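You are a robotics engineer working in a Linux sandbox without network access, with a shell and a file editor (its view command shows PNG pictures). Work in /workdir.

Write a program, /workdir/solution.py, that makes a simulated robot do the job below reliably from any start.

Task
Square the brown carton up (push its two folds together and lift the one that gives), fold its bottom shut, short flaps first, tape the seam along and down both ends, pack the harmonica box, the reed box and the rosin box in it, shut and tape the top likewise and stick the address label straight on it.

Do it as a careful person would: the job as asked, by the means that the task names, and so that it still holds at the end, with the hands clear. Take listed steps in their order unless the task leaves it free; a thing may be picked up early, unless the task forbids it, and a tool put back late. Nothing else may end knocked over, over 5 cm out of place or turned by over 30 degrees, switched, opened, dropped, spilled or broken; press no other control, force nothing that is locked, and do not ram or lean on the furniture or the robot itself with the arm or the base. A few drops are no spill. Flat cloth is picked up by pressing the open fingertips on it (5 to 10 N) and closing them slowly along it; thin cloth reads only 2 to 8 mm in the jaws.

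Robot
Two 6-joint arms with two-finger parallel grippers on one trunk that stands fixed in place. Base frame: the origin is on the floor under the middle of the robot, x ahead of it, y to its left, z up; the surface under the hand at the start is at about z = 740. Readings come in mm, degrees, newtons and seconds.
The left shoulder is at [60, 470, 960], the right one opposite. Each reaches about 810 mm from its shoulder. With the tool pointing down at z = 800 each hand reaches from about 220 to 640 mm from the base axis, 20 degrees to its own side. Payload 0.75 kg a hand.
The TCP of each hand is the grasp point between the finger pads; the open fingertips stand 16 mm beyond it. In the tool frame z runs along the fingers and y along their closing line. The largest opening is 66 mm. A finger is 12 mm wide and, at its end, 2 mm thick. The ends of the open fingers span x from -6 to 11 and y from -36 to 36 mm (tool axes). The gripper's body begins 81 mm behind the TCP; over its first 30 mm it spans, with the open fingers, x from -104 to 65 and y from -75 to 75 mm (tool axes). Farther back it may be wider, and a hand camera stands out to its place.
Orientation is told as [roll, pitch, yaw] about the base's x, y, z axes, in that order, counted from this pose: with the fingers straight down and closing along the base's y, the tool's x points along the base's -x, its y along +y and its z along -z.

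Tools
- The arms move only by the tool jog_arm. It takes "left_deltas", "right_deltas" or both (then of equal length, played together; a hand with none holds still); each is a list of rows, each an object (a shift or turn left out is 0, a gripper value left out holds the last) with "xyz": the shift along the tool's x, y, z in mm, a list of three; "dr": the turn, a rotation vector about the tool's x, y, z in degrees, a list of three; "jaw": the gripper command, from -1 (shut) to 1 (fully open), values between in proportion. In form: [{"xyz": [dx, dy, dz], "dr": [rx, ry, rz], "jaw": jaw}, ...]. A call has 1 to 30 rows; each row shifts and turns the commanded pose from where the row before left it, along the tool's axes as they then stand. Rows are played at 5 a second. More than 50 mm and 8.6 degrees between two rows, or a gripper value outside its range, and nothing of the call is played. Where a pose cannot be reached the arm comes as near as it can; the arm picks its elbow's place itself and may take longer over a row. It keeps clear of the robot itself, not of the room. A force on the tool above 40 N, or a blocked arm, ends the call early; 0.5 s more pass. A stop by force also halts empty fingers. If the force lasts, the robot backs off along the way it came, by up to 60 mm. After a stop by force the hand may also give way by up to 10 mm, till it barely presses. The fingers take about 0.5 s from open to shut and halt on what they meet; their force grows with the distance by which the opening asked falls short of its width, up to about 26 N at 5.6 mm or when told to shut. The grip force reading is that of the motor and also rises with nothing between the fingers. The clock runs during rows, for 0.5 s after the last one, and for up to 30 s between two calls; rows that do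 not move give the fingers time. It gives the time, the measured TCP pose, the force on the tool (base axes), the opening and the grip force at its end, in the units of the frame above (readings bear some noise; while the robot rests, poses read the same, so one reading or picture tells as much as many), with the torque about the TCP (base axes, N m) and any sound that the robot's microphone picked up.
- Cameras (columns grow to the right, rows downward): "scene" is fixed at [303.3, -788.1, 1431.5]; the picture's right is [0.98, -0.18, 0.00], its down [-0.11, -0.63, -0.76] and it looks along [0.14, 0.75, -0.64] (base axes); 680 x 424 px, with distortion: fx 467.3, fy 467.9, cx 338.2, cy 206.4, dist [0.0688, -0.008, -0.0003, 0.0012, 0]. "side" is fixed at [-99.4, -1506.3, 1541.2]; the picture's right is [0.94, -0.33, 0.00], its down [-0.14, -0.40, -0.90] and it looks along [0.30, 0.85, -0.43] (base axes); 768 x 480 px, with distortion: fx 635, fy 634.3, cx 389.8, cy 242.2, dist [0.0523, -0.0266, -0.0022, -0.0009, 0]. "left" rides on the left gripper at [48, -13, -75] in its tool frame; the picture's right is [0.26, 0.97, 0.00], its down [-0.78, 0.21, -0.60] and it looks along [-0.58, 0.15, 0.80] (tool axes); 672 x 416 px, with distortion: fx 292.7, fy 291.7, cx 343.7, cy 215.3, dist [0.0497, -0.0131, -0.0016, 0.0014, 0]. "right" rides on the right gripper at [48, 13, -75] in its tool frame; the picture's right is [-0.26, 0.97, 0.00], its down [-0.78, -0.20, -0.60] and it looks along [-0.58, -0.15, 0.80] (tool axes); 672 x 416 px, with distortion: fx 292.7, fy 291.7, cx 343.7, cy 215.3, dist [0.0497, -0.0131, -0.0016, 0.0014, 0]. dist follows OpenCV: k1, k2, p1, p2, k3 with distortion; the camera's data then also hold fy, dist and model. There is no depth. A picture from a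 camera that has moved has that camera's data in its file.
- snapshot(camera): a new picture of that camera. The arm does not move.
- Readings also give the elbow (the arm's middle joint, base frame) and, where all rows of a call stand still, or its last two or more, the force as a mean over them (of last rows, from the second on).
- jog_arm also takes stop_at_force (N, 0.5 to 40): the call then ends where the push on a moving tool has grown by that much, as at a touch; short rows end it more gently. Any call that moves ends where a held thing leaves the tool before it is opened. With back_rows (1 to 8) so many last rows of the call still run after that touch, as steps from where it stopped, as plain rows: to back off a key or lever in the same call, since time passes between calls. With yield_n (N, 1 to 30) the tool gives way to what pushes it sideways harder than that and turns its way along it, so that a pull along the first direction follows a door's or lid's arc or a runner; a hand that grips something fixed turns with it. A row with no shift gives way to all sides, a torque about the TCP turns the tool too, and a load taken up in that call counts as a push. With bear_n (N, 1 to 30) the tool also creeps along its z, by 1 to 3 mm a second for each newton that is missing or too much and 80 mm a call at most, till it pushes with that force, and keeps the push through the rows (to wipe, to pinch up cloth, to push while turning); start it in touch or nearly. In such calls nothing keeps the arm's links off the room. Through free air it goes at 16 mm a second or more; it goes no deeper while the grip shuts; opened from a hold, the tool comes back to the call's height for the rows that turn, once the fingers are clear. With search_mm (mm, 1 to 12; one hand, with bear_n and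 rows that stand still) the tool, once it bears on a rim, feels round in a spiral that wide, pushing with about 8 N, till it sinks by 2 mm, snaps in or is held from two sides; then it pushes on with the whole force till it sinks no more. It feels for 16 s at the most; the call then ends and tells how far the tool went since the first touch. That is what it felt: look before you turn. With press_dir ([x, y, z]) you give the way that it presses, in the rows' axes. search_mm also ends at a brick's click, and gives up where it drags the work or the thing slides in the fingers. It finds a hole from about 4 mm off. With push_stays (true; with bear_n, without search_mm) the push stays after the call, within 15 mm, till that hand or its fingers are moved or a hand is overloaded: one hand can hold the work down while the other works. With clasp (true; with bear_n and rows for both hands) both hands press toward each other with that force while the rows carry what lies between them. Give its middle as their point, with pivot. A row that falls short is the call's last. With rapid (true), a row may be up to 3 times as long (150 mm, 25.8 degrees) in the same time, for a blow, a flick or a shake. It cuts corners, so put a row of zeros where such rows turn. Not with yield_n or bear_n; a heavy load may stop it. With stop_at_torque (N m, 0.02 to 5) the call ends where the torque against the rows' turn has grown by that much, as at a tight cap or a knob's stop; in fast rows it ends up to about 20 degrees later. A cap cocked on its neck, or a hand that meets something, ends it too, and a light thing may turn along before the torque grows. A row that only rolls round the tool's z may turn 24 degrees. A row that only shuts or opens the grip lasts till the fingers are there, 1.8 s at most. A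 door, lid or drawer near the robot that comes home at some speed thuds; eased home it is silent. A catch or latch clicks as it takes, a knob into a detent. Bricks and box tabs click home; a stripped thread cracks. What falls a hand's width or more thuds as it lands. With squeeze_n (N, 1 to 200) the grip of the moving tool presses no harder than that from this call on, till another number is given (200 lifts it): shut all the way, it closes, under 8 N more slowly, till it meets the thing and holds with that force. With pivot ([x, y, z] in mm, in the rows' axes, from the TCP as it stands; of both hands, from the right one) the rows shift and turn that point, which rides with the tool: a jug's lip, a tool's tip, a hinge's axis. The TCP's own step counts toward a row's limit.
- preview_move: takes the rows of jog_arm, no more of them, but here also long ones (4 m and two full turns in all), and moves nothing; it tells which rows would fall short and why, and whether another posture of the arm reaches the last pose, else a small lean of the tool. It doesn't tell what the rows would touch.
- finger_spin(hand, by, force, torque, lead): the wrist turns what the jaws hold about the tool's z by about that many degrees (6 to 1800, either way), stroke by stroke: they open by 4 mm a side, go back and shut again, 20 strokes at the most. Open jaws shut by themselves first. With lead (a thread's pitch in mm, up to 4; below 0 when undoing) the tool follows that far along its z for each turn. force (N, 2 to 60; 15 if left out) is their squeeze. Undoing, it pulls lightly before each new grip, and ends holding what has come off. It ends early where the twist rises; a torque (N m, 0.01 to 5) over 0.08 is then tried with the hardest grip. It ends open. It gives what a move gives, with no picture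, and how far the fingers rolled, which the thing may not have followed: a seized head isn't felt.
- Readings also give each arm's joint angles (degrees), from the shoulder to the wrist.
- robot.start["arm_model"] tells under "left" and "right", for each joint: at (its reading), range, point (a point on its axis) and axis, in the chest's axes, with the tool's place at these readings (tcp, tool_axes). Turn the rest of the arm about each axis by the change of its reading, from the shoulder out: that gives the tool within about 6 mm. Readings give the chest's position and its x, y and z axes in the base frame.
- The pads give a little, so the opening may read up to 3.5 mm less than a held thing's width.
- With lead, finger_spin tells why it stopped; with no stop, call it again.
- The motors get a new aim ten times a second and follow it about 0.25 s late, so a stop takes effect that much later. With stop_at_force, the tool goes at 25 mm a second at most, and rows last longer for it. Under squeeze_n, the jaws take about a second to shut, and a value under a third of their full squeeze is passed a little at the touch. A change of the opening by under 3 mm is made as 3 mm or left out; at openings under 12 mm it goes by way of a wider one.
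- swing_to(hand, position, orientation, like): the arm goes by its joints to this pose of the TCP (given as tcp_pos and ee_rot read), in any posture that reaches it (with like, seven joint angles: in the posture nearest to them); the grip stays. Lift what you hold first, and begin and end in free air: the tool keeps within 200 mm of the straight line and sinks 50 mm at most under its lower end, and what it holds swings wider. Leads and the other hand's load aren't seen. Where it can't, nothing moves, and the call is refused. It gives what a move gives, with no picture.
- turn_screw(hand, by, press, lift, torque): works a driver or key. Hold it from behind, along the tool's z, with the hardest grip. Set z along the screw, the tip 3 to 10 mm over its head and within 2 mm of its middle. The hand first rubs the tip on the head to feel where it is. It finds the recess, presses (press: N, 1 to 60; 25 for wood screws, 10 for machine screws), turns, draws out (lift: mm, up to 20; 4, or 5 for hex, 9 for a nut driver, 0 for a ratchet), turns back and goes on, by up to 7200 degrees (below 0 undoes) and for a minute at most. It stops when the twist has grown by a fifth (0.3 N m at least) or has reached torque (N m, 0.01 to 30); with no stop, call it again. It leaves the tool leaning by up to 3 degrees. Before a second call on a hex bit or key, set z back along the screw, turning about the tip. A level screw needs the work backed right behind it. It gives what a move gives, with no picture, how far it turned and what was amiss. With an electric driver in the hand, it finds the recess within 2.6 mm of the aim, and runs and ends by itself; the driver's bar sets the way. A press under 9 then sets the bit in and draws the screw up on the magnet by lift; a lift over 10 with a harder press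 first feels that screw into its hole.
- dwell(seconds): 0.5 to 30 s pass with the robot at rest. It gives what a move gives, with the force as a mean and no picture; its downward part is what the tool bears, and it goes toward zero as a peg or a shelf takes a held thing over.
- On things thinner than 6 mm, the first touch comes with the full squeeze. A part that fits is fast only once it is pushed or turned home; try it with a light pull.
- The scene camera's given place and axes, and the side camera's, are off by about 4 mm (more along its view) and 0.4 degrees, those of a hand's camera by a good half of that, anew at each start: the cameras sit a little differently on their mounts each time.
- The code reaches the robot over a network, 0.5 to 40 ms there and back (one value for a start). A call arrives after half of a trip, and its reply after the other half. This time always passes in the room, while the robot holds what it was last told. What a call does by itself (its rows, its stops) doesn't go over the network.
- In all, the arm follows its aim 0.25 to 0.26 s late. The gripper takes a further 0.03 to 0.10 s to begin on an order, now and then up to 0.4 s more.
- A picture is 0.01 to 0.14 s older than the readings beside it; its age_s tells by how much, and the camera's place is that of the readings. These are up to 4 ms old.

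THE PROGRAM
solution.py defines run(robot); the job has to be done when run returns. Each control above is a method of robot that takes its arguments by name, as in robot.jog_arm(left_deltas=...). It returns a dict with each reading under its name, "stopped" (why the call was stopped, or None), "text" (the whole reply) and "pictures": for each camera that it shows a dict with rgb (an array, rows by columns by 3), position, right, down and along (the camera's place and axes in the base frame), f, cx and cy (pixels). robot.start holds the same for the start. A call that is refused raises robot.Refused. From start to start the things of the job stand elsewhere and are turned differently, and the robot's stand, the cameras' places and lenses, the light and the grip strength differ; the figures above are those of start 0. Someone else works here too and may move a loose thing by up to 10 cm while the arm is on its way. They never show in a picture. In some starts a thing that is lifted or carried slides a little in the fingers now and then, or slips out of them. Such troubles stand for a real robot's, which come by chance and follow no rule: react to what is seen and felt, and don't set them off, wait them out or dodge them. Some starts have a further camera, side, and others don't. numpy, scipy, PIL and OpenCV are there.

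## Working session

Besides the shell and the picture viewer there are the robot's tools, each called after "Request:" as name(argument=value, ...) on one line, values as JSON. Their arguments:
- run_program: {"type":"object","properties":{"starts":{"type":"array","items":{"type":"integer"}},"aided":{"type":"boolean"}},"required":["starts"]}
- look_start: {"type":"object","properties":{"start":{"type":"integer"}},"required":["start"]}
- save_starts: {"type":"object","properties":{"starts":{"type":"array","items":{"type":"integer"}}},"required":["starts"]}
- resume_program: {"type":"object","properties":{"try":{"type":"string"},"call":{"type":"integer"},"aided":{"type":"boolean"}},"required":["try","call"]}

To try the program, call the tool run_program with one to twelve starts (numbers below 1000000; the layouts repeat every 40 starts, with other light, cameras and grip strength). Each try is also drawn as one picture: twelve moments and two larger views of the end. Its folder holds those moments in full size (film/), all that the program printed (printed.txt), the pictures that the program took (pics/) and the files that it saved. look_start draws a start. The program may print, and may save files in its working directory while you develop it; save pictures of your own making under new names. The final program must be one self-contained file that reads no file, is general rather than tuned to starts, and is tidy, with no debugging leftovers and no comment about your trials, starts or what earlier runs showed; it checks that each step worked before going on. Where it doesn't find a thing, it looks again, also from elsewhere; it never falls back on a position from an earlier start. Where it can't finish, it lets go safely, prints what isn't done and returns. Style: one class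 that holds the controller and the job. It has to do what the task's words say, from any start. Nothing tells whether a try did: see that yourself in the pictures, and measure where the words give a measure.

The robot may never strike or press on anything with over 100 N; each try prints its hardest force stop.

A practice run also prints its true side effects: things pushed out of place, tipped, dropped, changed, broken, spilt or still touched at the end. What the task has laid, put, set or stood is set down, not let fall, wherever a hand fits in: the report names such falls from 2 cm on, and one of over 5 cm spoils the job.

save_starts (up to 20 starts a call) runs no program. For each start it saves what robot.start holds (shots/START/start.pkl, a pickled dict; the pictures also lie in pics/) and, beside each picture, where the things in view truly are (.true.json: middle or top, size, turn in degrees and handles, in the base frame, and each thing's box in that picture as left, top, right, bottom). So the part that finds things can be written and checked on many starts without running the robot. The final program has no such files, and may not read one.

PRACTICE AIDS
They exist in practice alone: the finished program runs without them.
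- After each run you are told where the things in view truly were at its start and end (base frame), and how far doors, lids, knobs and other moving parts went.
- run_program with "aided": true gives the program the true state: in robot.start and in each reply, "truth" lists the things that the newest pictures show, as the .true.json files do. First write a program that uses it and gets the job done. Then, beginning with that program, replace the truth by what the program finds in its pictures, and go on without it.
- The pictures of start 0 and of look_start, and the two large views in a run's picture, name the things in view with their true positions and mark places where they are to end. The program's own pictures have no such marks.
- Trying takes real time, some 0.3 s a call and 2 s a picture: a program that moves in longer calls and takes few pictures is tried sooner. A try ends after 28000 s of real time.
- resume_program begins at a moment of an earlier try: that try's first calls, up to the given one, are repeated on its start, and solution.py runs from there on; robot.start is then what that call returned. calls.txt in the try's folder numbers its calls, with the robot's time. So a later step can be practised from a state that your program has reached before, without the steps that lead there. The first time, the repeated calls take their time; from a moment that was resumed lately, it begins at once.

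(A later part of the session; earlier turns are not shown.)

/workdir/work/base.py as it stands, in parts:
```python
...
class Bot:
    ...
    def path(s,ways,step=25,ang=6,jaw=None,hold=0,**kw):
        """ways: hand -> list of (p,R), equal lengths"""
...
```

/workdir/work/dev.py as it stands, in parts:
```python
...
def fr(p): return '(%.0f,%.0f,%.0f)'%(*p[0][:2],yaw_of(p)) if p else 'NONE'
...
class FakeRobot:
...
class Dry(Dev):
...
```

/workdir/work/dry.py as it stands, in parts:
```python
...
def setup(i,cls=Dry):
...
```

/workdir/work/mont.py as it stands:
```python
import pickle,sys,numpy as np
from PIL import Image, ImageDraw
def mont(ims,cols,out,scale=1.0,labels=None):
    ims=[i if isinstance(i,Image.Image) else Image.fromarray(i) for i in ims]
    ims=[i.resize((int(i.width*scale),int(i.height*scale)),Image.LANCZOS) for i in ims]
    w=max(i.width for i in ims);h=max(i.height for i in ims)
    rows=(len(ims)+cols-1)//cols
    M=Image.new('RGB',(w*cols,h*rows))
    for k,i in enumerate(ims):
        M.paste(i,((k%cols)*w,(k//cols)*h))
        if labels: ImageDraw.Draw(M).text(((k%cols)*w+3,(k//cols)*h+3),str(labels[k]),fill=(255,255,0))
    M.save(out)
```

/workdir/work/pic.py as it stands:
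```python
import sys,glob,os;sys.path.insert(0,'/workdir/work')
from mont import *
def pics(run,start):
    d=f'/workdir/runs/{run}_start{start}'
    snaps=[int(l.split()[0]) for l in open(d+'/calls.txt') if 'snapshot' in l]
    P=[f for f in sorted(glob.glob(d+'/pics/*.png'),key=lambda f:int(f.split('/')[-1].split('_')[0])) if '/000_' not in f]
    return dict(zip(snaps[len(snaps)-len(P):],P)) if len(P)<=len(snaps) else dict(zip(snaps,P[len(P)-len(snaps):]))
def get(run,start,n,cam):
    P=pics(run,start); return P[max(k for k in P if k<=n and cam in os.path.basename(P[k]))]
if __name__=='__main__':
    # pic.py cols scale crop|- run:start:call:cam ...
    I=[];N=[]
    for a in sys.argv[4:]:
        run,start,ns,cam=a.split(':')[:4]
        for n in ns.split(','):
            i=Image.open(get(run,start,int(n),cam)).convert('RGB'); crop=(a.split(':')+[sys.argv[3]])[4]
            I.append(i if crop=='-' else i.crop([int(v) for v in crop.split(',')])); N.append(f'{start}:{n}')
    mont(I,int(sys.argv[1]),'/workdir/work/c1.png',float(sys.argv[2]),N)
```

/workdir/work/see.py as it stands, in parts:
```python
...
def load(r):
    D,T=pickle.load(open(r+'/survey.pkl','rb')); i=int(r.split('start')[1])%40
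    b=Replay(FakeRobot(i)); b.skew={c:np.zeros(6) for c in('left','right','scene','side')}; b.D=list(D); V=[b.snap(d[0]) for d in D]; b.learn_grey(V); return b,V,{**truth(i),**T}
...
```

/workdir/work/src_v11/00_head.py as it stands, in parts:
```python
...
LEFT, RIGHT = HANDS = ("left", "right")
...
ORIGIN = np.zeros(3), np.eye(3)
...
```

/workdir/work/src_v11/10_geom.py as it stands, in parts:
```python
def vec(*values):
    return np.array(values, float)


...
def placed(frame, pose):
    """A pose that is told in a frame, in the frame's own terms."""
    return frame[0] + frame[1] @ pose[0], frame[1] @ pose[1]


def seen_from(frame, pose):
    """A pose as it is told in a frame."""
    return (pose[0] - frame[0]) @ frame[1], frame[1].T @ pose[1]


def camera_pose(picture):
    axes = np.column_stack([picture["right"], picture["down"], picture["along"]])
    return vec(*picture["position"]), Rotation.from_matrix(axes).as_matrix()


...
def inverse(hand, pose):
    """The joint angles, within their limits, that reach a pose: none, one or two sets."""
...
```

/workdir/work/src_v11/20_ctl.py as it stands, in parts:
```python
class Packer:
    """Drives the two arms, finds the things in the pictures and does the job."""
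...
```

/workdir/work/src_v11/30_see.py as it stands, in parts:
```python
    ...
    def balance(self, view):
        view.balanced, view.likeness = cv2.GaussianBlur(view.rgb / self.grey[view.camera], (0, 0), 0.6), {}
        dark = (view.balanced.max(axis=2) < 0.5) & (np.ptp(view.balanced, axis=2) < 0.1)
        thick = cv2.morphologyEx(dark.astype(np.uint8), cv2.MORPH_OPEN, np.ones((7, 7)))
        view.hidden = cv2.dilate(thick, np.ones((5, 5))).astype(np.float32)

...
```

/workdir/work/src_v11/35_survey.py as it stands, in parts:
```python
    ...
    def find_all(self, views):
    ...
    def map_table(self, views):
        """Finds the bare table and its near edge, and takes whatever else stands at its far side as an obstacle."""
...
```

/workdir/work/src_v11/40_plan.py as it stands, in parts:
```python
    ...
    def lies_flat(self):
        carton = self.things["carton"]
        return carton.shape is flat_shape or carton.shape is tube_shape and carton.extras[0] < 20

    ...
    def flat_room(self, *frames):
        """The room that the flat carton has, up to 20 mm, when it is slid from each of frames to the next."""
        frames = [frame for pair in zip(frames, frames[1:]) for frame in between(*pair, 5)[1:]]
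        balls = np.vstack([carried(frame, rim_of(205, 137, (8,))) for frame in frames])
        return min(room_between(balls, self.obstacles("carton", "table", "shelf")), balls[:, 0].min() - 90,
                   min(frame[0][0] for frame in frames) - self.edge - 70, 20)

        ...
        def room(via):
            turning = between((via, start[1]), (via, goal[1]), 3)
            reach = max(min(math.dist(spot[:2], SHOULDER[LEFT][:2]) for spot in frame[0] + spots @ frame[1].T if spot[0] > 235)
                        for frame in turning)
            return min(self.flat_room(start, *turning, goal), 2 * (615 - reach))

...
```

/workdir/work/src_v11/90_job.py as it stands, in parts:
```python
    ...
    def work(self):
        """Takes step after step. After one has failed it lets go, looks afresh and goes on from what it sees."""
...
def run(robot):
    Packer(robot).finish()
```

View /workdir/runs/081_start146/film.png

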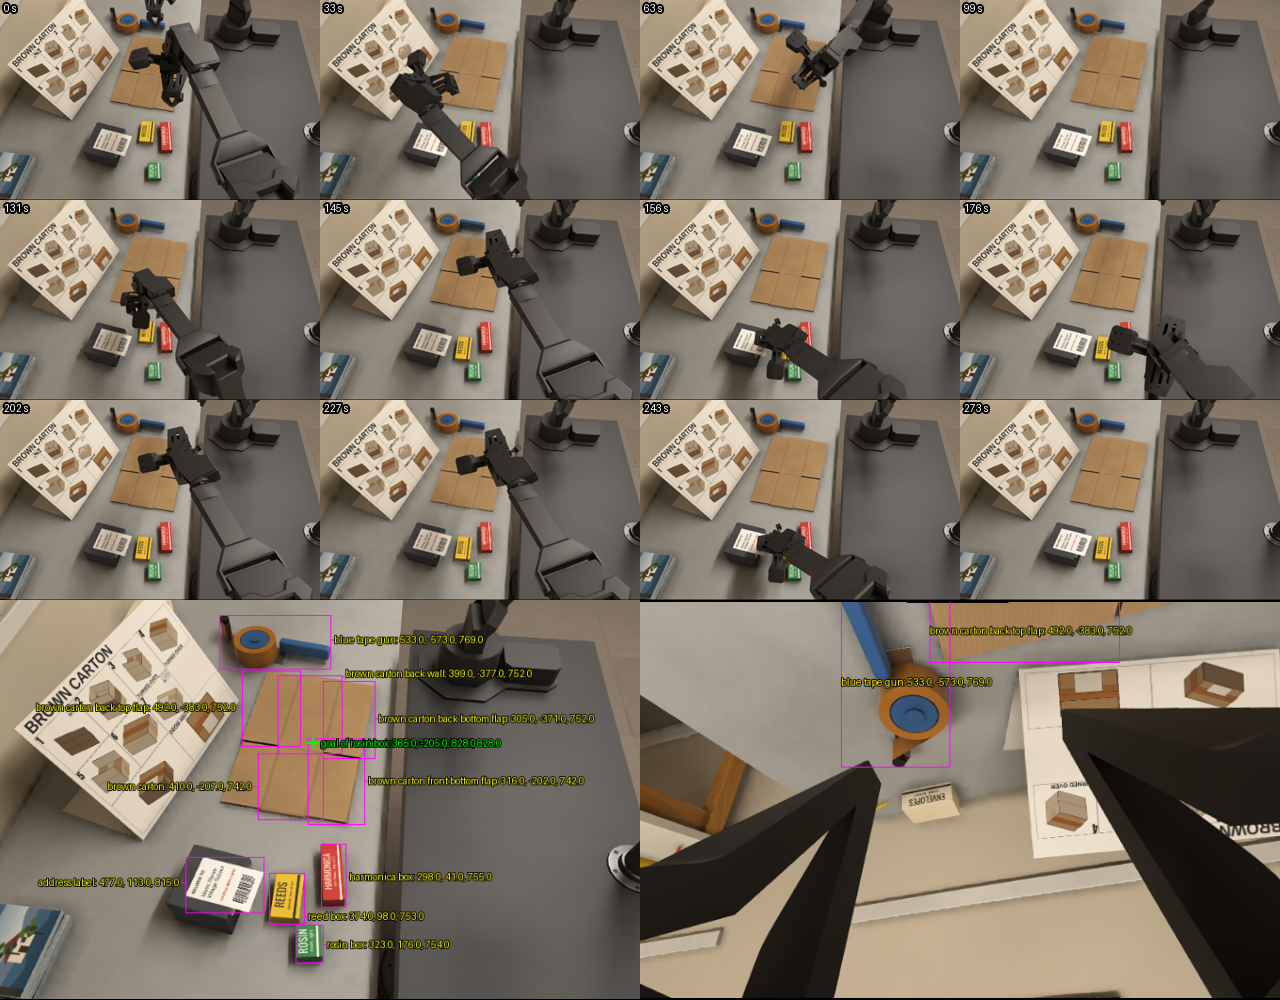

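```bash
cd /workdir; python3 - <<'E'
import sys; sys.path.insert(0,'work')
from mont import *
d='runs/081_start146/pics/'
n=['085_left','089_left','090_scene','091_side']
I=[Image.open(d+k+'.png').convert('RGB') for k in n]
I[2]=I[2].crop((120,180,460,392)).resize((672,416)); I[3]=I[3].resize((672,416))
mont(I,2,'work/c1.png',0.9,n)
E
sed -n 76,100p runs/081_start146/calls.txt | tr '\n' ';'; cat runs/081_start146/pics/089_left.json | head -c 700
```

```text
76 159.9 s jog_arm;77 160.8 s jog_arm;78 162.1 s jog_arm;79 164.4 s jog_arm;80 166.8 s jog_arm;81 170.2 s jog_arm;82 170.9 s swing_to;83 170.9 s snapshot;84 172.9 s jog_arm;85 172.9 s snapshot;86 173.0 s snapshot;87 173.1 s snapshot;88 175.8 s jog_arm;89 175.8 s snapshot;90 175.9 s snapshot;91 175.9 s snapshot;92 178.7 s jog_arm;93 180.0 s jog_arm;94 184.8 s jog_arm;95 184.8 s snapshot;96 184.8 s snapshot;97 184.9 s snapshot;98 186.1 s jog_arm;99 186.1 s snapshot;100 186.2 s snapshot;{"position": [392.6, 97.6, 891.1], "right": [-0.941, -0.3143, 0.1258], "down": [-0.2814, 0.9328, 0.2255], "along": [-0.1882, 0.1768, -0.9661], "f": 292.7, "cx": 343.7, "cy": 215.3, "fy": 291.7, "dist": [0.0497, -0.0131, -0.0016, 0.0014, 0], "model": "radial", "age_s": 0.044}
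```

View /workdir/work/c1.png

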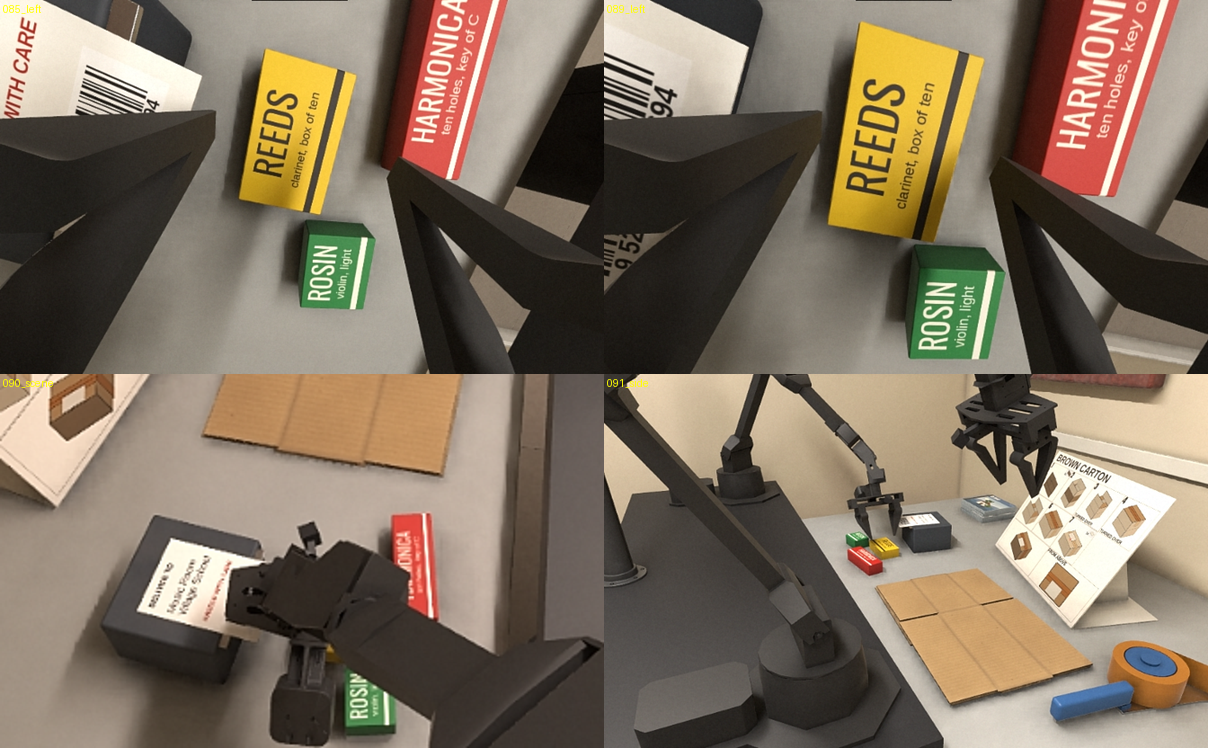

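```bash
cd /workdir; sed -n 54,88p runs/081_start146/calls.txt | tr '\n' ';'; echo; python3 - <<'E'
import sys; sys.path.insert(0,'work')
from pic import *
P=pics('081',146); print({k:v.split('/')[-1][:-4] for k,v in P.items() if 50<k<110})
import json
for n in ('085','089','113','117'):
    j=json.load(open(f'runs/081_start146/pics/{n}_left.json')); print(n,j['position'],j['along'])
E
```

```text
54 138.2 s jog_arm;55 142.6 s jog_arm;56 142.6 s snapshot;57 144.7 s jog_arm;58 144.7 s snapshot;59 144.7 s snapshot;60 144.8 s snapshot;61 147.6 s jog_arm;62 147.6 s snapshot;63 147.6 s snapshot;64 147.7 s snapshot;65 150.4 s jog_arm;66 151.6 s jog_arm;67 156.3 s jog_arm;68 156.3 s snapshot;69 156.4 s snapshot;70 156.4 s snapshot;71 157.7 s jog_arm;72 157.7 s snapshot;73 157.7 s snapshot;74 157.8 s snapshot;75 159.0 s jog_arm;76 159.9 s jog_arm;77 160.8 s jog_arm;78 162.1 s jog_arm;79 164.4 s jog_arm;80 166.8 s jog_arm;81 170.2 s jog_arm;82 170.9 s swing_to;83 170.9 s snapshot;84 172.9 s jog_arm;85 172.9 s snapshot;86 173.0 s snapshot;87 173.1 s snapshot;88 175.8 s jog_arm;
{51: '066_scene', 52: '067_side', 56: '072_left', 58: '074_right', 59: '075_scene', 60: '076_side', 62: '078_left', 63: '079_scene', 64: '080_side', 68: '085_left', 69: '086_scene', 70: '087_side', 72: '089_left', 73: '090_scene', 74: '091_side', 83: '101_left', 85: '103_right', 86: '104_scene', 87: '105_side', 89: '107_left', 90: '108_scene', 91: '109_side', 95: '113_left', 96: '114_scene', 97: '115_side', 99: '117_left', 100: '118_scene', 101: '119_side'}
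085 [392.0, 97.9, 931.3] [-0.1875, 0.1743, -0.9667]
089 [392.6, 97.6, 891.1] [-0.1882, 0.1768, -0.9661]
113 [392.4, 96.6, 929.8] [-0.1918, 0.1795, -0.9649]
117 [393.1, 97.7, 891.4] [-0.1916, 0.1787, -0.9651]
```

```bash
cd /workdir; cat runs/081_start159/printed.txt | cut -c1-150 | uniq -c; ls runs/081_start159/pics/*.png | sed 's/.*\///; s/.png//' | tr '\n' ' ' | cut -c1-1500
```

```text
      1 Couldn't slide the flat carton clear: the carton isn't found.
     15 Couldn't recover: the carton isn't found.
      1 Giving up, as it didn't manage to recover. Not done: square the carton, fold the short bottom flaps, tape the bottom, turn the carton over, pack the r
000_left 000_right 000_scene 000_side 007_left 009_left 014_left 017_left 021_left 024_left 026_left 031_right 035_right 037_right 041_right 044_right 046_right 050_right 053_scene 054_side 060_scene 061_side 070_right 071_scene 072_side 077_left 078_scene 079_side 081_left 082_scene 083_side 105_left 106_scene 107_side 109_left 110_scene 111_side 132_left 133_scene 134_side 136_left 137_scene 138_side 159_scene 160_side 170_left 172_right 173_scene 174_side 178_scene 179_side 189_left 192_right 193_scene 194_side 198_scene 199_side 208_left 211_right 212_scene 213_side 217_scene 218_side 227_left 230_right 231_scene 232_side 236_scene 237_side 246_left 249_right 250_scene 251_side 255_scene 256_side 264_left 266_right 267_scene 268_side 272_scene 273_side 282_left 284_right 285_scene 286_side 290_scene 291_side 300_left 302_right 303_scene 304_side 308_scene 309_side 318_left 320_right 321_scene 322_side 326_scene 327_side 336_left 338_right 339_scene 340_side 342_left 344_right 345_scene 346_side 348_left 351_right 352_scene 353_side 357_left 359_right 360_scene 361_side 363_left 365_right 366_scene 367_side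 369_left 371_right 372_scene 373_side 377_left 379_right 380_scene 381_side 383_left 385_right 386_scene 387_side 389_left 391_right 392_scene 393_side 397_left 399_right 400_scene 401_side 403_left 405_right 406_scene 407_side 409_left 411_right 412_scene 413_side 417_left 419_right 420_scene 421_side 423_left 425_right 426_scene 427_side 429_left 431_right 432_scene 4
```

View /workdir/runs/081_start159/film.png

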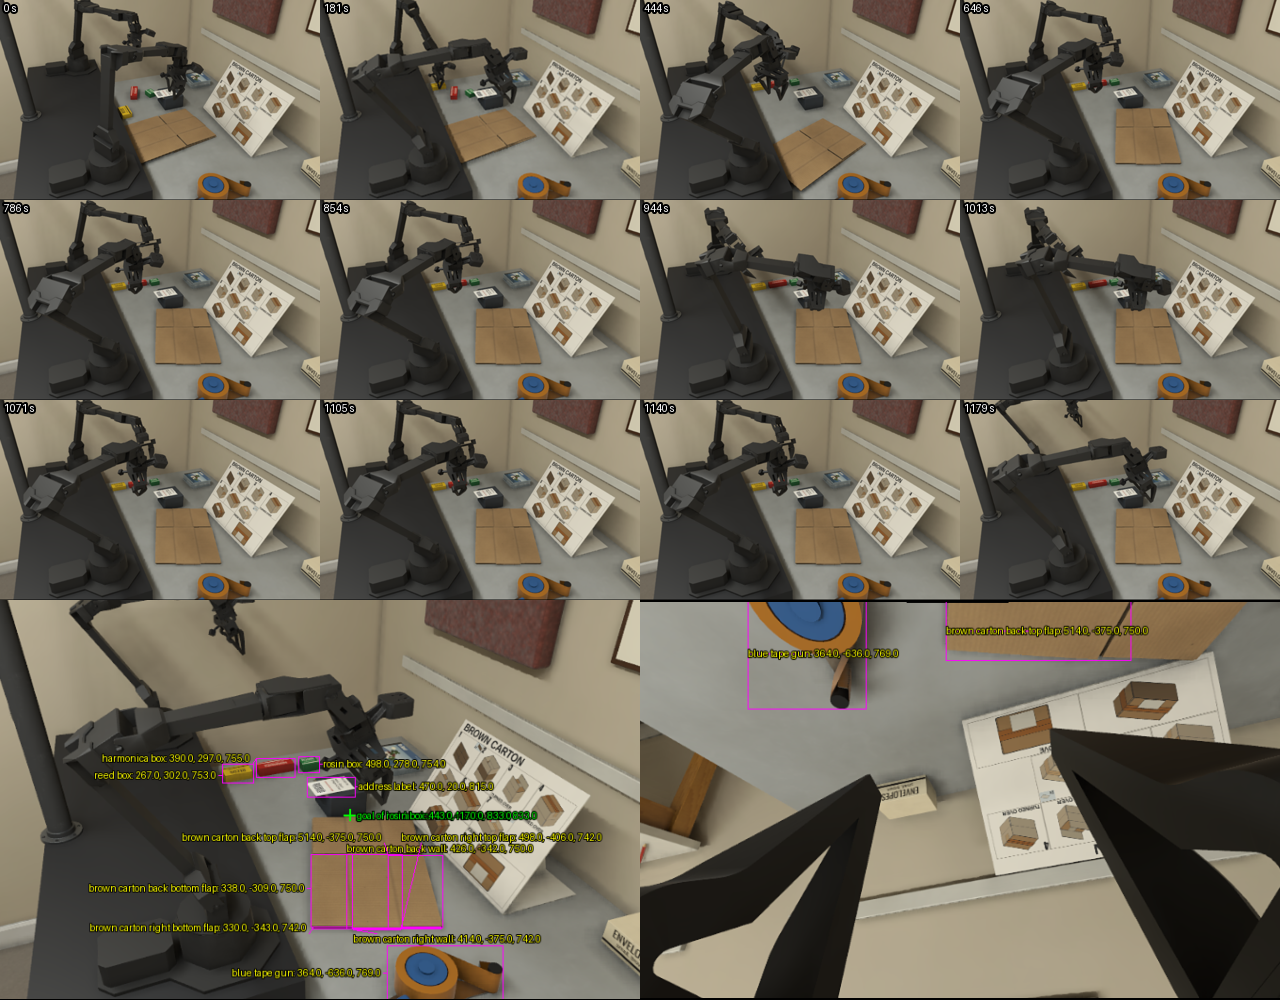

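```bash
cd /workdir; python3 - <<'E'
import sys; sys.path.insert(0,'work')
from mont import *
d='runs/081_start159/pics/'
n=['318_left','320_right','336_left','338_right']
I=[Image.open(d+k+'.png').convert('RGB') for k in n]
mont(I,2,'work/c1.png',0.9,n)
E
```

```text
(no output)
```

View /workdir/work/c1.png

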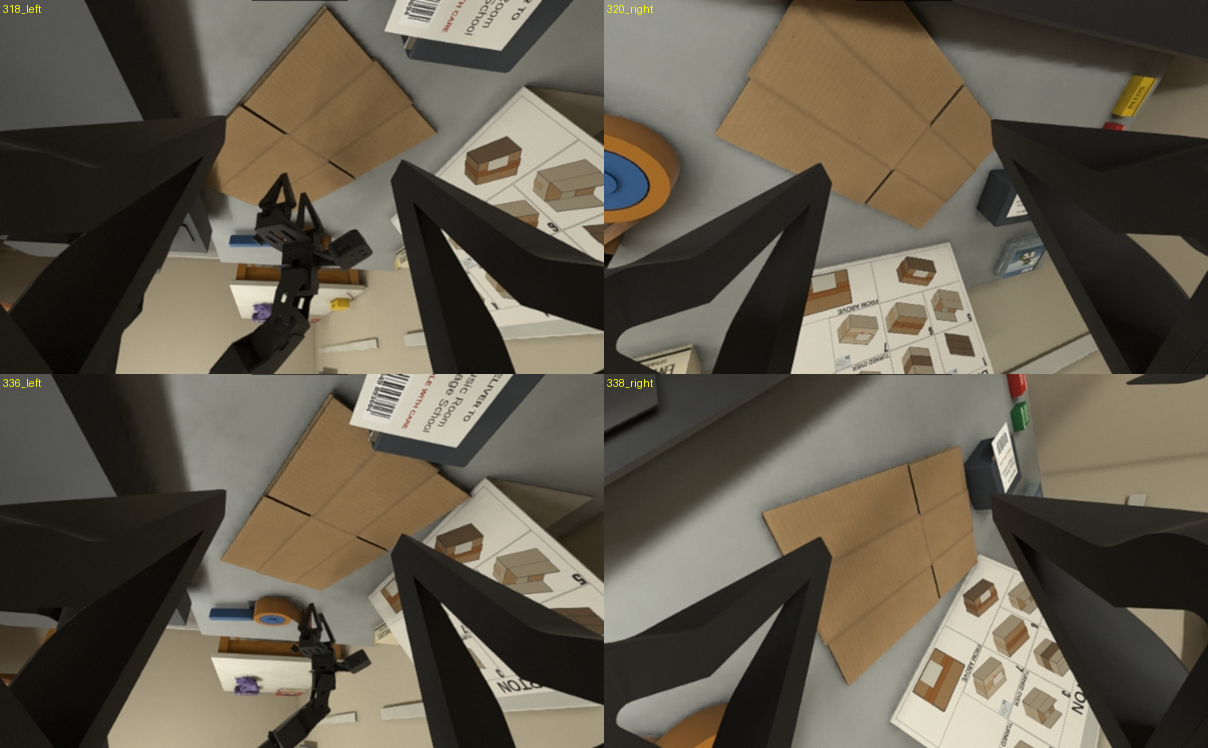

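```bash
cd /workdir; cat work/dry.py; grep -n "==\|case\|TROUBLE" runs/078_start39/log.txt | sed -n 1,60p | cut -c1-120 | awk '/slide the flat/{f=1} f' | head -40
```

```text
import sys,os; os.makedirs('/tmp/dry%d'%os.getpid(),exist_ok=True); os.chdir('/tmp/dry%d'%os.getpid()); sys.path.insert(0,'/workdir/work')
from dev import *
L=pickle.load(open('/workdir/work/layouts.pkl','rb'))
def setup(i,cls=Dry):
    b=cls(FakeRobot(i)); b.notes=[]; l=L[i]; f='/workdir/work/surv_%d.pkl'%i
    if os.path.exists(f):
        d=pickle.load(open(f,'rb')); l={**l,**d['frames']}; b.edge=d['edge']; b.room['clutter']=d['room']['clutter']
    else:
        b.edge=min(l['edge'],295)-3; b.room['clutter']=block((b.edge+440+200,-280,880),(400,480,280))
    b.end=max(l['left'],385); b.home=l['gun']
    b.register('carton',thing(flat_shape,'brown',level(*l['carton'][0][:2],TABLE,yaw_of(l['carton']))))
    b.register('gun',thing(gun_shape,'blue',l['gun'])); b.register('label',thing(label_shape,'white',l['label']))
    for n in ITEMS: b.register(n,small_box(n,l[n],ITEMS[n][2]))
    for h in HANDS: b.aimed[h]=REST.copy()
    b.rng=np.random.default_rng([NOISE,i])
    if NOISE: b.edge+=6*b.rng.integers(-1,2)
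    b.call('x')
    return b
if __name__=='__main__':
  for i in eval(sys.argv[1]):
    t0=time.time(); b=setup(i)
    try: b.work(); r='OK'
    except Exception as e: r='FAIL at %s: %s'%(b.at,e)+('' if type(e) is Exception else traceback.format_exc()[-600:])
    sc=[int(n.split('score ')[1].split('.')[0]) for n in b.notes if 'score ' in n]
    print(i,r,'t=%.0f calls %d cpu %.0f'%(b.last['clock'],b.n,time.time()-t0),'min score',str(min(sc or [0])),flush=True)
    for k,n in enumerate(b.notes):
        if n.startswith('TROUBLE'): print('   ',i,[m for m in b.notes[:k] if m.startswith('==')][-1][3:],'->',n[8:50])
    if len(sys.argv)>2: print('\n'.join(b.notes))
    elif r!='OK': print('\n'.join('     '+n[:230] for n in b.notes[-7:] if 'WHY' in n))
39:== s5 #137 t=249 22:35 slide the flat carton clear
41:    case9/2 carton flat_s (371,-228,-172) [] err [1.6 2.2 0.1] [] a0.80 tilt 0 
46:    case10/4 carton (404,-332,-178) [] a0.71 no truth
48:    case11/2 carton (404,-332,-178) [] a0.75 no truth
53:    case12/4 carton (344,-277,-162) [] a0.78 no truth
55:    case13/2 carton (344,-276,-162) [] a0.79 no truth
60:    case14/4 carton (406,-322,-162) [] a0.79 no truth
62:    case15/2 carton (405,-322,-162) [] a0.81 no truth
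67:    case16/4 carton (333,-284,-147) [] a0.74 no truth
69:    case17/2 carton (333,-283,-146) [] a0.78 no truth
74:    case18/4 carton (424,-315,-145) [] a0.75 no truth
76:    case19/2 carton (424,-313,-145) [] a0.82 no truth
81:    case20/4 carton flat_s (348,-299,-127) [] err [ 1.1  1.7 -0.1] [] a0.79 tilt 0 
83:    case21/2 carton flat_s (348,-299,-127) [] err [1.5 2.9 0.2] [] a0.81 tilt 0 
88:    case22/4 carton flat_s (301,-232,-110) [] err [ 0.2  0.9 -0.3] [] a0.70 tilt 0 
90:    case23/2 carton flat_s (301,-232,-110) [] err [ 0.5  1.8 -0.4] [] a0.83 tilt 0 
95:    case24/4 carton flat_s (349,-289,-111) [] err [0.7 0.4 0. ] [] a0.74 tilt 0 
97:    case25/2 carton flat_s (349,-289,-111) [] err [1.  1.8 0.2] [] a0.76 tilt 0 
102:    case26/4 carton flat_s (410,-263,-96) [] err [ 0.2  1.7 -0.3] [] a0.80 tilt 0 
104:    case27/2 carton flat_s (410,-263,-96) [] err [ 0.4  1.9 -0.3] [] a0.85 tilt 0 
109:    case28/4 carton flat_s (392,-273,-92) [] err [1.3 2.2 0.4] [] a0.84 tilt 0 
111:    case29/2 carton flat_s (392,-273,-92) [] err [1.  2.2 0.3] [] a0.86 tilt 0 
116:    case30/4 carton flat_s (344,-274,-92) [] err [1.8 1.2 0.3] [] a0.79 tilt 0 
117:== s6 #344 t=639 22:40 slide the flat carton clear
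119:    case31/2 carton flat_s (344,-274,-92) [] err [2.  2.3 0.4] [] a0.77 tilt 0 
124:    case32/4 carton flat_s (346,-273,-89) [] err [-0.   2.4 -0.5] [] a0.71 tilt 0 
126:    case33/2 carton flat_s (346,-273,-89) [] err [ 0.3  2.3 -0.6] [] a0.85 tilt 0 
131:    case34/4 carton flat_s (346,-274,-89) [] err [-0.   1.4 -0.3] [] a0.75 tilt 0 
132:== s7 #382 t=704 22:41 slide the flat carton clear
134:    case35/2 carton flat_s (346,-274,-89) [] err [ 0.9  2.1 -0.7] [] a0.83 tilt 0 
139:    case36/4 carton flat_s (343,-273,-89) [] err [ 0.   1.7 -0.1] [] a0.75 tilt 0 
140:== s8 #401 t=737 22:42 square the carton
143:    case37/2 carton flat_s (343,-273,-89) [] err [ 0.1  2.5 -0.2] [] a0.89 tilt 0 
144:    case38/2 carton flat_s (343,-273,-89) [] err [ 1.5  2.8 -0.7] [] a0.95 tilt 0 
166:    case39/4 carton tube_s (343,-382,-89) [94.2] err [1.  2.9 0. ] [-1.] a0.70 tilt 0 
167:== s9 #455 t=904 22:44 stand the carton up
170:    case40/3 carton tube_s (343,-382,-89) [94.2] err [1.4 4.2 0.1] [-0.] a0.73 tilt 0 
177:    case41/4 carton upturn (367,-124,-47) [ 0.1  0.  -1.4  0.3  1.2] err [3.1 2.  0. ] [-1.  1.  2.  1.  0.] a0.81 t
178:== s10 #477 t=941 22:45 fold the short bottom flaps
180:    case42/2 carton upturn (367,-124,-47) [ 0.1  0.  -1.4  0.3  1.2] err [3.1 3.5 0.2] [-1. -8.  3.  1.  0.] a0.77 t
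```

```bash
cd /workdir; cat > work/sl.py <<'E'
import sys; sys.path.insert(0,'/workdir/work')
from dry import *
class D(Dry):
    def drag(s,name,goal,spots,hands=(RIGHT,),*a,**k):
        st=s.things[name].frame
        if name=='carton' and s.lies_flat(): print('   drag',fr(st),'->',fr(goal),hands,'room %.0f'%s.flat_room(st,goal))
        return Dry.drag(s,name,goal,spots,hands,*a,**k)
    def square_up(s,*a): raise SystemExit
    def slide_flat(s,goal): print('  slide to',fr(goal)); return Dry.slide_flat(s,goal)
for i in eval(sys.argv[1]):
    b=setup(i,D); print(i,'edge',b.edge,'clutter',[(int(m[1]),int(m[0]-h[0])) for m,a,h in b.room['clutter'] if -500<m[1]<100])
    try: b.work()
    except SystemExit: pass
    except Exception as e: print('FAIL',e)
E
python3 work/sl.py "[39]"; python3 - <<'E'
import sys,pickle; sys.path.insert(0,'/workdir/work')
import os; os.chdir('/tmp')
from dev import *
for r in ('078_start39','068_start39'):
    try: d=pickle.load(open(f'/workdir/runs/{r}/s2.pkl','rb')); print(d['edge'],[(int(m[1]),int(m[0]-h[0])) for m,a,h in d['room']['clutter'] if -500<m[1]<100])
    except Exception as e: print(e)
E
```

```text
39 edge 223.0 clutter [(-460, 672), (-400, 672), (-340, 690), (-280, 690), (-220, 672), (-160, 690), (-100, 690), (-40, 798), (20, 816), (80, 834)]
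  slide to (345,-250,-90)
   drag (372,-226,-172) -> (402,-331,-172) ('right',) room 20
   drag (402,-331,-172) -> (360,-298,-148) ('right',) room 20
   drag (360,-298,-148) -> (360,-313,-148) ('right',) room 20
   drag (360,-313,-148) -> (349,-262,-124) ('right',) room 20
   drag (349,-262,-124) -> (349,-277,-124) ('right',) room 20
   drag (349,-277,-124) -> (401,-268,-100) ('right',) room 20
   drag (401,-268,-100) -> (382,-278,-90) ('right',) room 20
   drag (382,-278,-90) -> (345,-250,-90) ('right',) room 5
220.0 [(-460, 672), (-400, 672), (-340, 690), (-280, 690), (-220, 690), (-160, 690), (-100, 690), (-40, 798), (20, 890), (80, 890)]
220.0 [(-460, 672), (-400, 672), (-340, 690), (-280, 690), (-220, 690), (-160, 690), (-100, 690), (-40, 780), (20, 890), (80, 890)]
```

```bash
cd /workdir; grep -l "held thing" runs/081_*/printed.txt; for s in 149 144 156 120 122 128 136 150; do echo $s $(cut -c1-110 runs/081_start$s/printed.txt); done; cat runs/081_start155/printed.txt | cut -c1-150 | uniq -c; ls runs/081_start155/pics/*.png | sed 's/.*\///; s/.png//' | sort -n | tr '\n' ' ' | cut -c1300-2400; cat work/case.py | head -30
```

```text
runs/081_start155/printed.txt
runs/081_start156/printed.txt
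149
144
156 Couldn't put the reed box aside: a move was stopped: stopped in row 8 (left hand): the held thing left the too
120 Couldn't slide the flat carton clear: there is no room or reach for the next move.
122
128
136
150
      1 Couldn't put the reed box aside: the reed box has moved.
      1 Couldn't pack the reed box: the reed box has moved.
      1 Couldn't pack the reed box: a move was stopped: stopped in row 5 (left hand): the held thing left the tool; the commanded pose is now the measured one
     13 Couldn't recover: the reed box isn't found.
      1 Giving up, as it didn't manage to recover. Not done: pack the reed box, pack the harmonica box, pack the rosin box, fold the short top flaps, tape the
78_scene 479_side 487_left 490_right 491_scene 492_side 496_left 497_scene 498_side 502_left 504_right 505_scene 506_side 509_left 511_left 512_scene 513_side 517_left 518_scene 519_side 521_left 522_scene 523_side 538_left 540_right 541_scene 542_side 545_left 547_left 548_scene 549_side 552_left 553_scene 554_side 557_left 558_scene 559_side 563_left 565_right 566_scene 567_side 570_left 572_left 573_scene 574_side 577_left 578_scene 579_side 582_left 583_scene 584_side 588_left 590_right 591_scene 592_side 595_left 597_left 598_scene 599_side 602_left 603_scene 604_side 607_left 608_scene 609_side 613_left 615_right 616_scene 617_side 620_left 622_left 623_scene 624_side 627_left 628_scene 629_side 632_left 633_scene 634_side 638_left 640_right 641_scene 642_side 645_left 647_left 648_scene 649_side 652_left 653_scene 654_side 657_left 658_scene 659_side 663_left 665_right 666_scene 667_side 670_left 672_left 673_scene 674_side 677_left 678_scene 679_side 682_left 683_scene 684_side 688_left 690_right 691_scene 692_side 695_left 697_left 698_scene 699_side 702_left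 703_scene 704_si
from dry import *
from mont import mont
from PIL import Image
def load(run,start,k):
    d=f'/workdir/runs/{run}_start{start}'; c=pickle.load(open(d+'/case%03d.pkl'%k,'rb')); b=Packer(FakeRobot(start%40)); b.__dict__.update(c['cal']); V=[]
    for v in c['views']:
        v=SimpleNamespace(**v)
        snaps=[int(l.split()[0]) for l in open(d+'/calls.txt') if 'snapshot' in l]; pics=[f for f in sorted(glob.glob(d+'/pics/*.png'),key=lambda f:int(f.split('/')[-1].split('_')[0])) if '/000_' not in f]
        k0=min(range(len(snaps)),key=lambda k:abs(snaps[k]-v.n))-(len(snaps)-len(pics))
        for f in [pics[k] for k in sorted(range(len(pics)),key=lambda k:abs(k-k0)) if v.camera in pics[k]]:
            v.rgb=np.array(Image.open(f).convert('RGB'))
            if not hasattr(v,'sum') or v.sum==int(v.rgb.sum()): break
        b.balance(v); V.append(v)
    G=[]
    for g in c['guesses']:
        G.append(thing(globals()[g['shape']],g['colour'],g['frame'],g['extras'],*([c['spread']] if 'spread' in c else [])))
    return b,V,G,c
def draw(b,V,scale=1,cols=2,out='/workdir/work/c1.png',crop=0,like=None):
    matches,_,(solids,eyes)=b.debug; ims=[]
    for k in range(len(V)):
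        im=V[k].balanced*150 if not like else np.dstack([likeness(V[k],like)*200]*3)
        im=cv2.resize(np.clip(im,0,255).astype(np.uint8),None,fx=2,fy=2); 
        im[cv2.resize(V[k].hidden,None,fx=2,fy=2)>0,2]+=40
        for s in solids:
            i,j,sh=outline(s,eyes[k],4/V[k].focal[0]); C=np.vstack(s)
            if len(i):
                for u in project(V[k],eyes[k],C[i]+sh*(C[j]-C[i])): cv2.circle(im,tuple(np.clip(2*u+.5,-99,9999).round().astype(int).tolist()),0,(0,255,0),-1)
        for t,v,i,j,sh,px,o in matches:
            if v==k:
                for u in px: cv2.circle(im,tuple((2*u+.5).round().astype(int).tolist()),1,(255,0,255),-1)
```

```bash
cd /workdir
cat > work/replay.py <<'E'
from case import *
import json
def view(b,run,start,name,near=None):
    f=f'/workdir/runs/{run}_start{start}/pics/{name}'; p=json.load(open(f+'.json')); cam=name.split('_')[1]
    v=SimpleNamespace(camera=cam,told=camera_pose(p),distortion=p.get('dist',[0]*5),focal=vec(p['f'],p.get('fy',p['f'])),centre=vec(p['cx'],p['cy']),read=None,rgb=np.array(Image.open(f+'.png').convert('RGB')))
    if cam in HANDS:
        qs=inverse(cam,placed(v.told,seen_from(b.mount[cam],ORIGIN)))
        v.read=max(qs,key=lambda q:q[4])
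    if cam in b.grey: b.balance(v)
    return v
def rebuild(run,start):
    f=f'/workdir/work/re_{run}_{start}.pkl'
    b=Packer(FakeRobot(start%40)); b.note=lambda *a:None
    names=sorted([os.path.basename(x)[:-4] for x in glob.glob(f'/workdir/runs/{run}_start{start}/pics/*.png')],key=lambda n:int(n.split('_')[0]))
    b.names=names; b.skew={n.split('_')[1]:np.zeros(6) for n in names if n.startswith('000')}
    if os.path.exists(f): b.__dict__.update(pickle.load(open(f,'rb'))); return b
    sv=[n for n in names if not n.startswith('000')][:12+len(b.skew)]
    V=[view(b,run,start,n) for n in sv]; print(b.find_all(V)); b.map_table(V)
    pickle.dump({k:getattr(b,k) for k in('offset','shift','skew','grey','things','room','edge','end')},open(f,'wb')); return b
E
cat > /tmp/t1.py <<'E'
import sys; sys.path.insert(0,'/workdir/work')
from replay import *
b=rebuild('081',155)
for n,t in b.things.items(): print(n,fr(t.frame),t.agreement)
V=[view(b,'081',155,n) for n in ('547_left','548_scene','549_side','552_left','553_scene','554_side')]
ims=[Image.fromarray(v.rgb) for v in (V[0],V[3],V[1],view(b,'081',155,'557_left'))]
mont(ims,2,'/workdir/work/c1.png',0.9,['a','b','c','d'])
E
python3 /tmp/t1.py
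```

```text
True
carton (389,-298,-90) 0.8524590163934426
reed box (367,-43,-171) 0.9239543726235742
harmonica box (267,-6,69) 0.9158415841584159
rosin box (310,177,-73) 0.9473684210526315
gun (413,-634,10) 0.7591743119266054
label (519,21,-0) 0.9879227053140096
```

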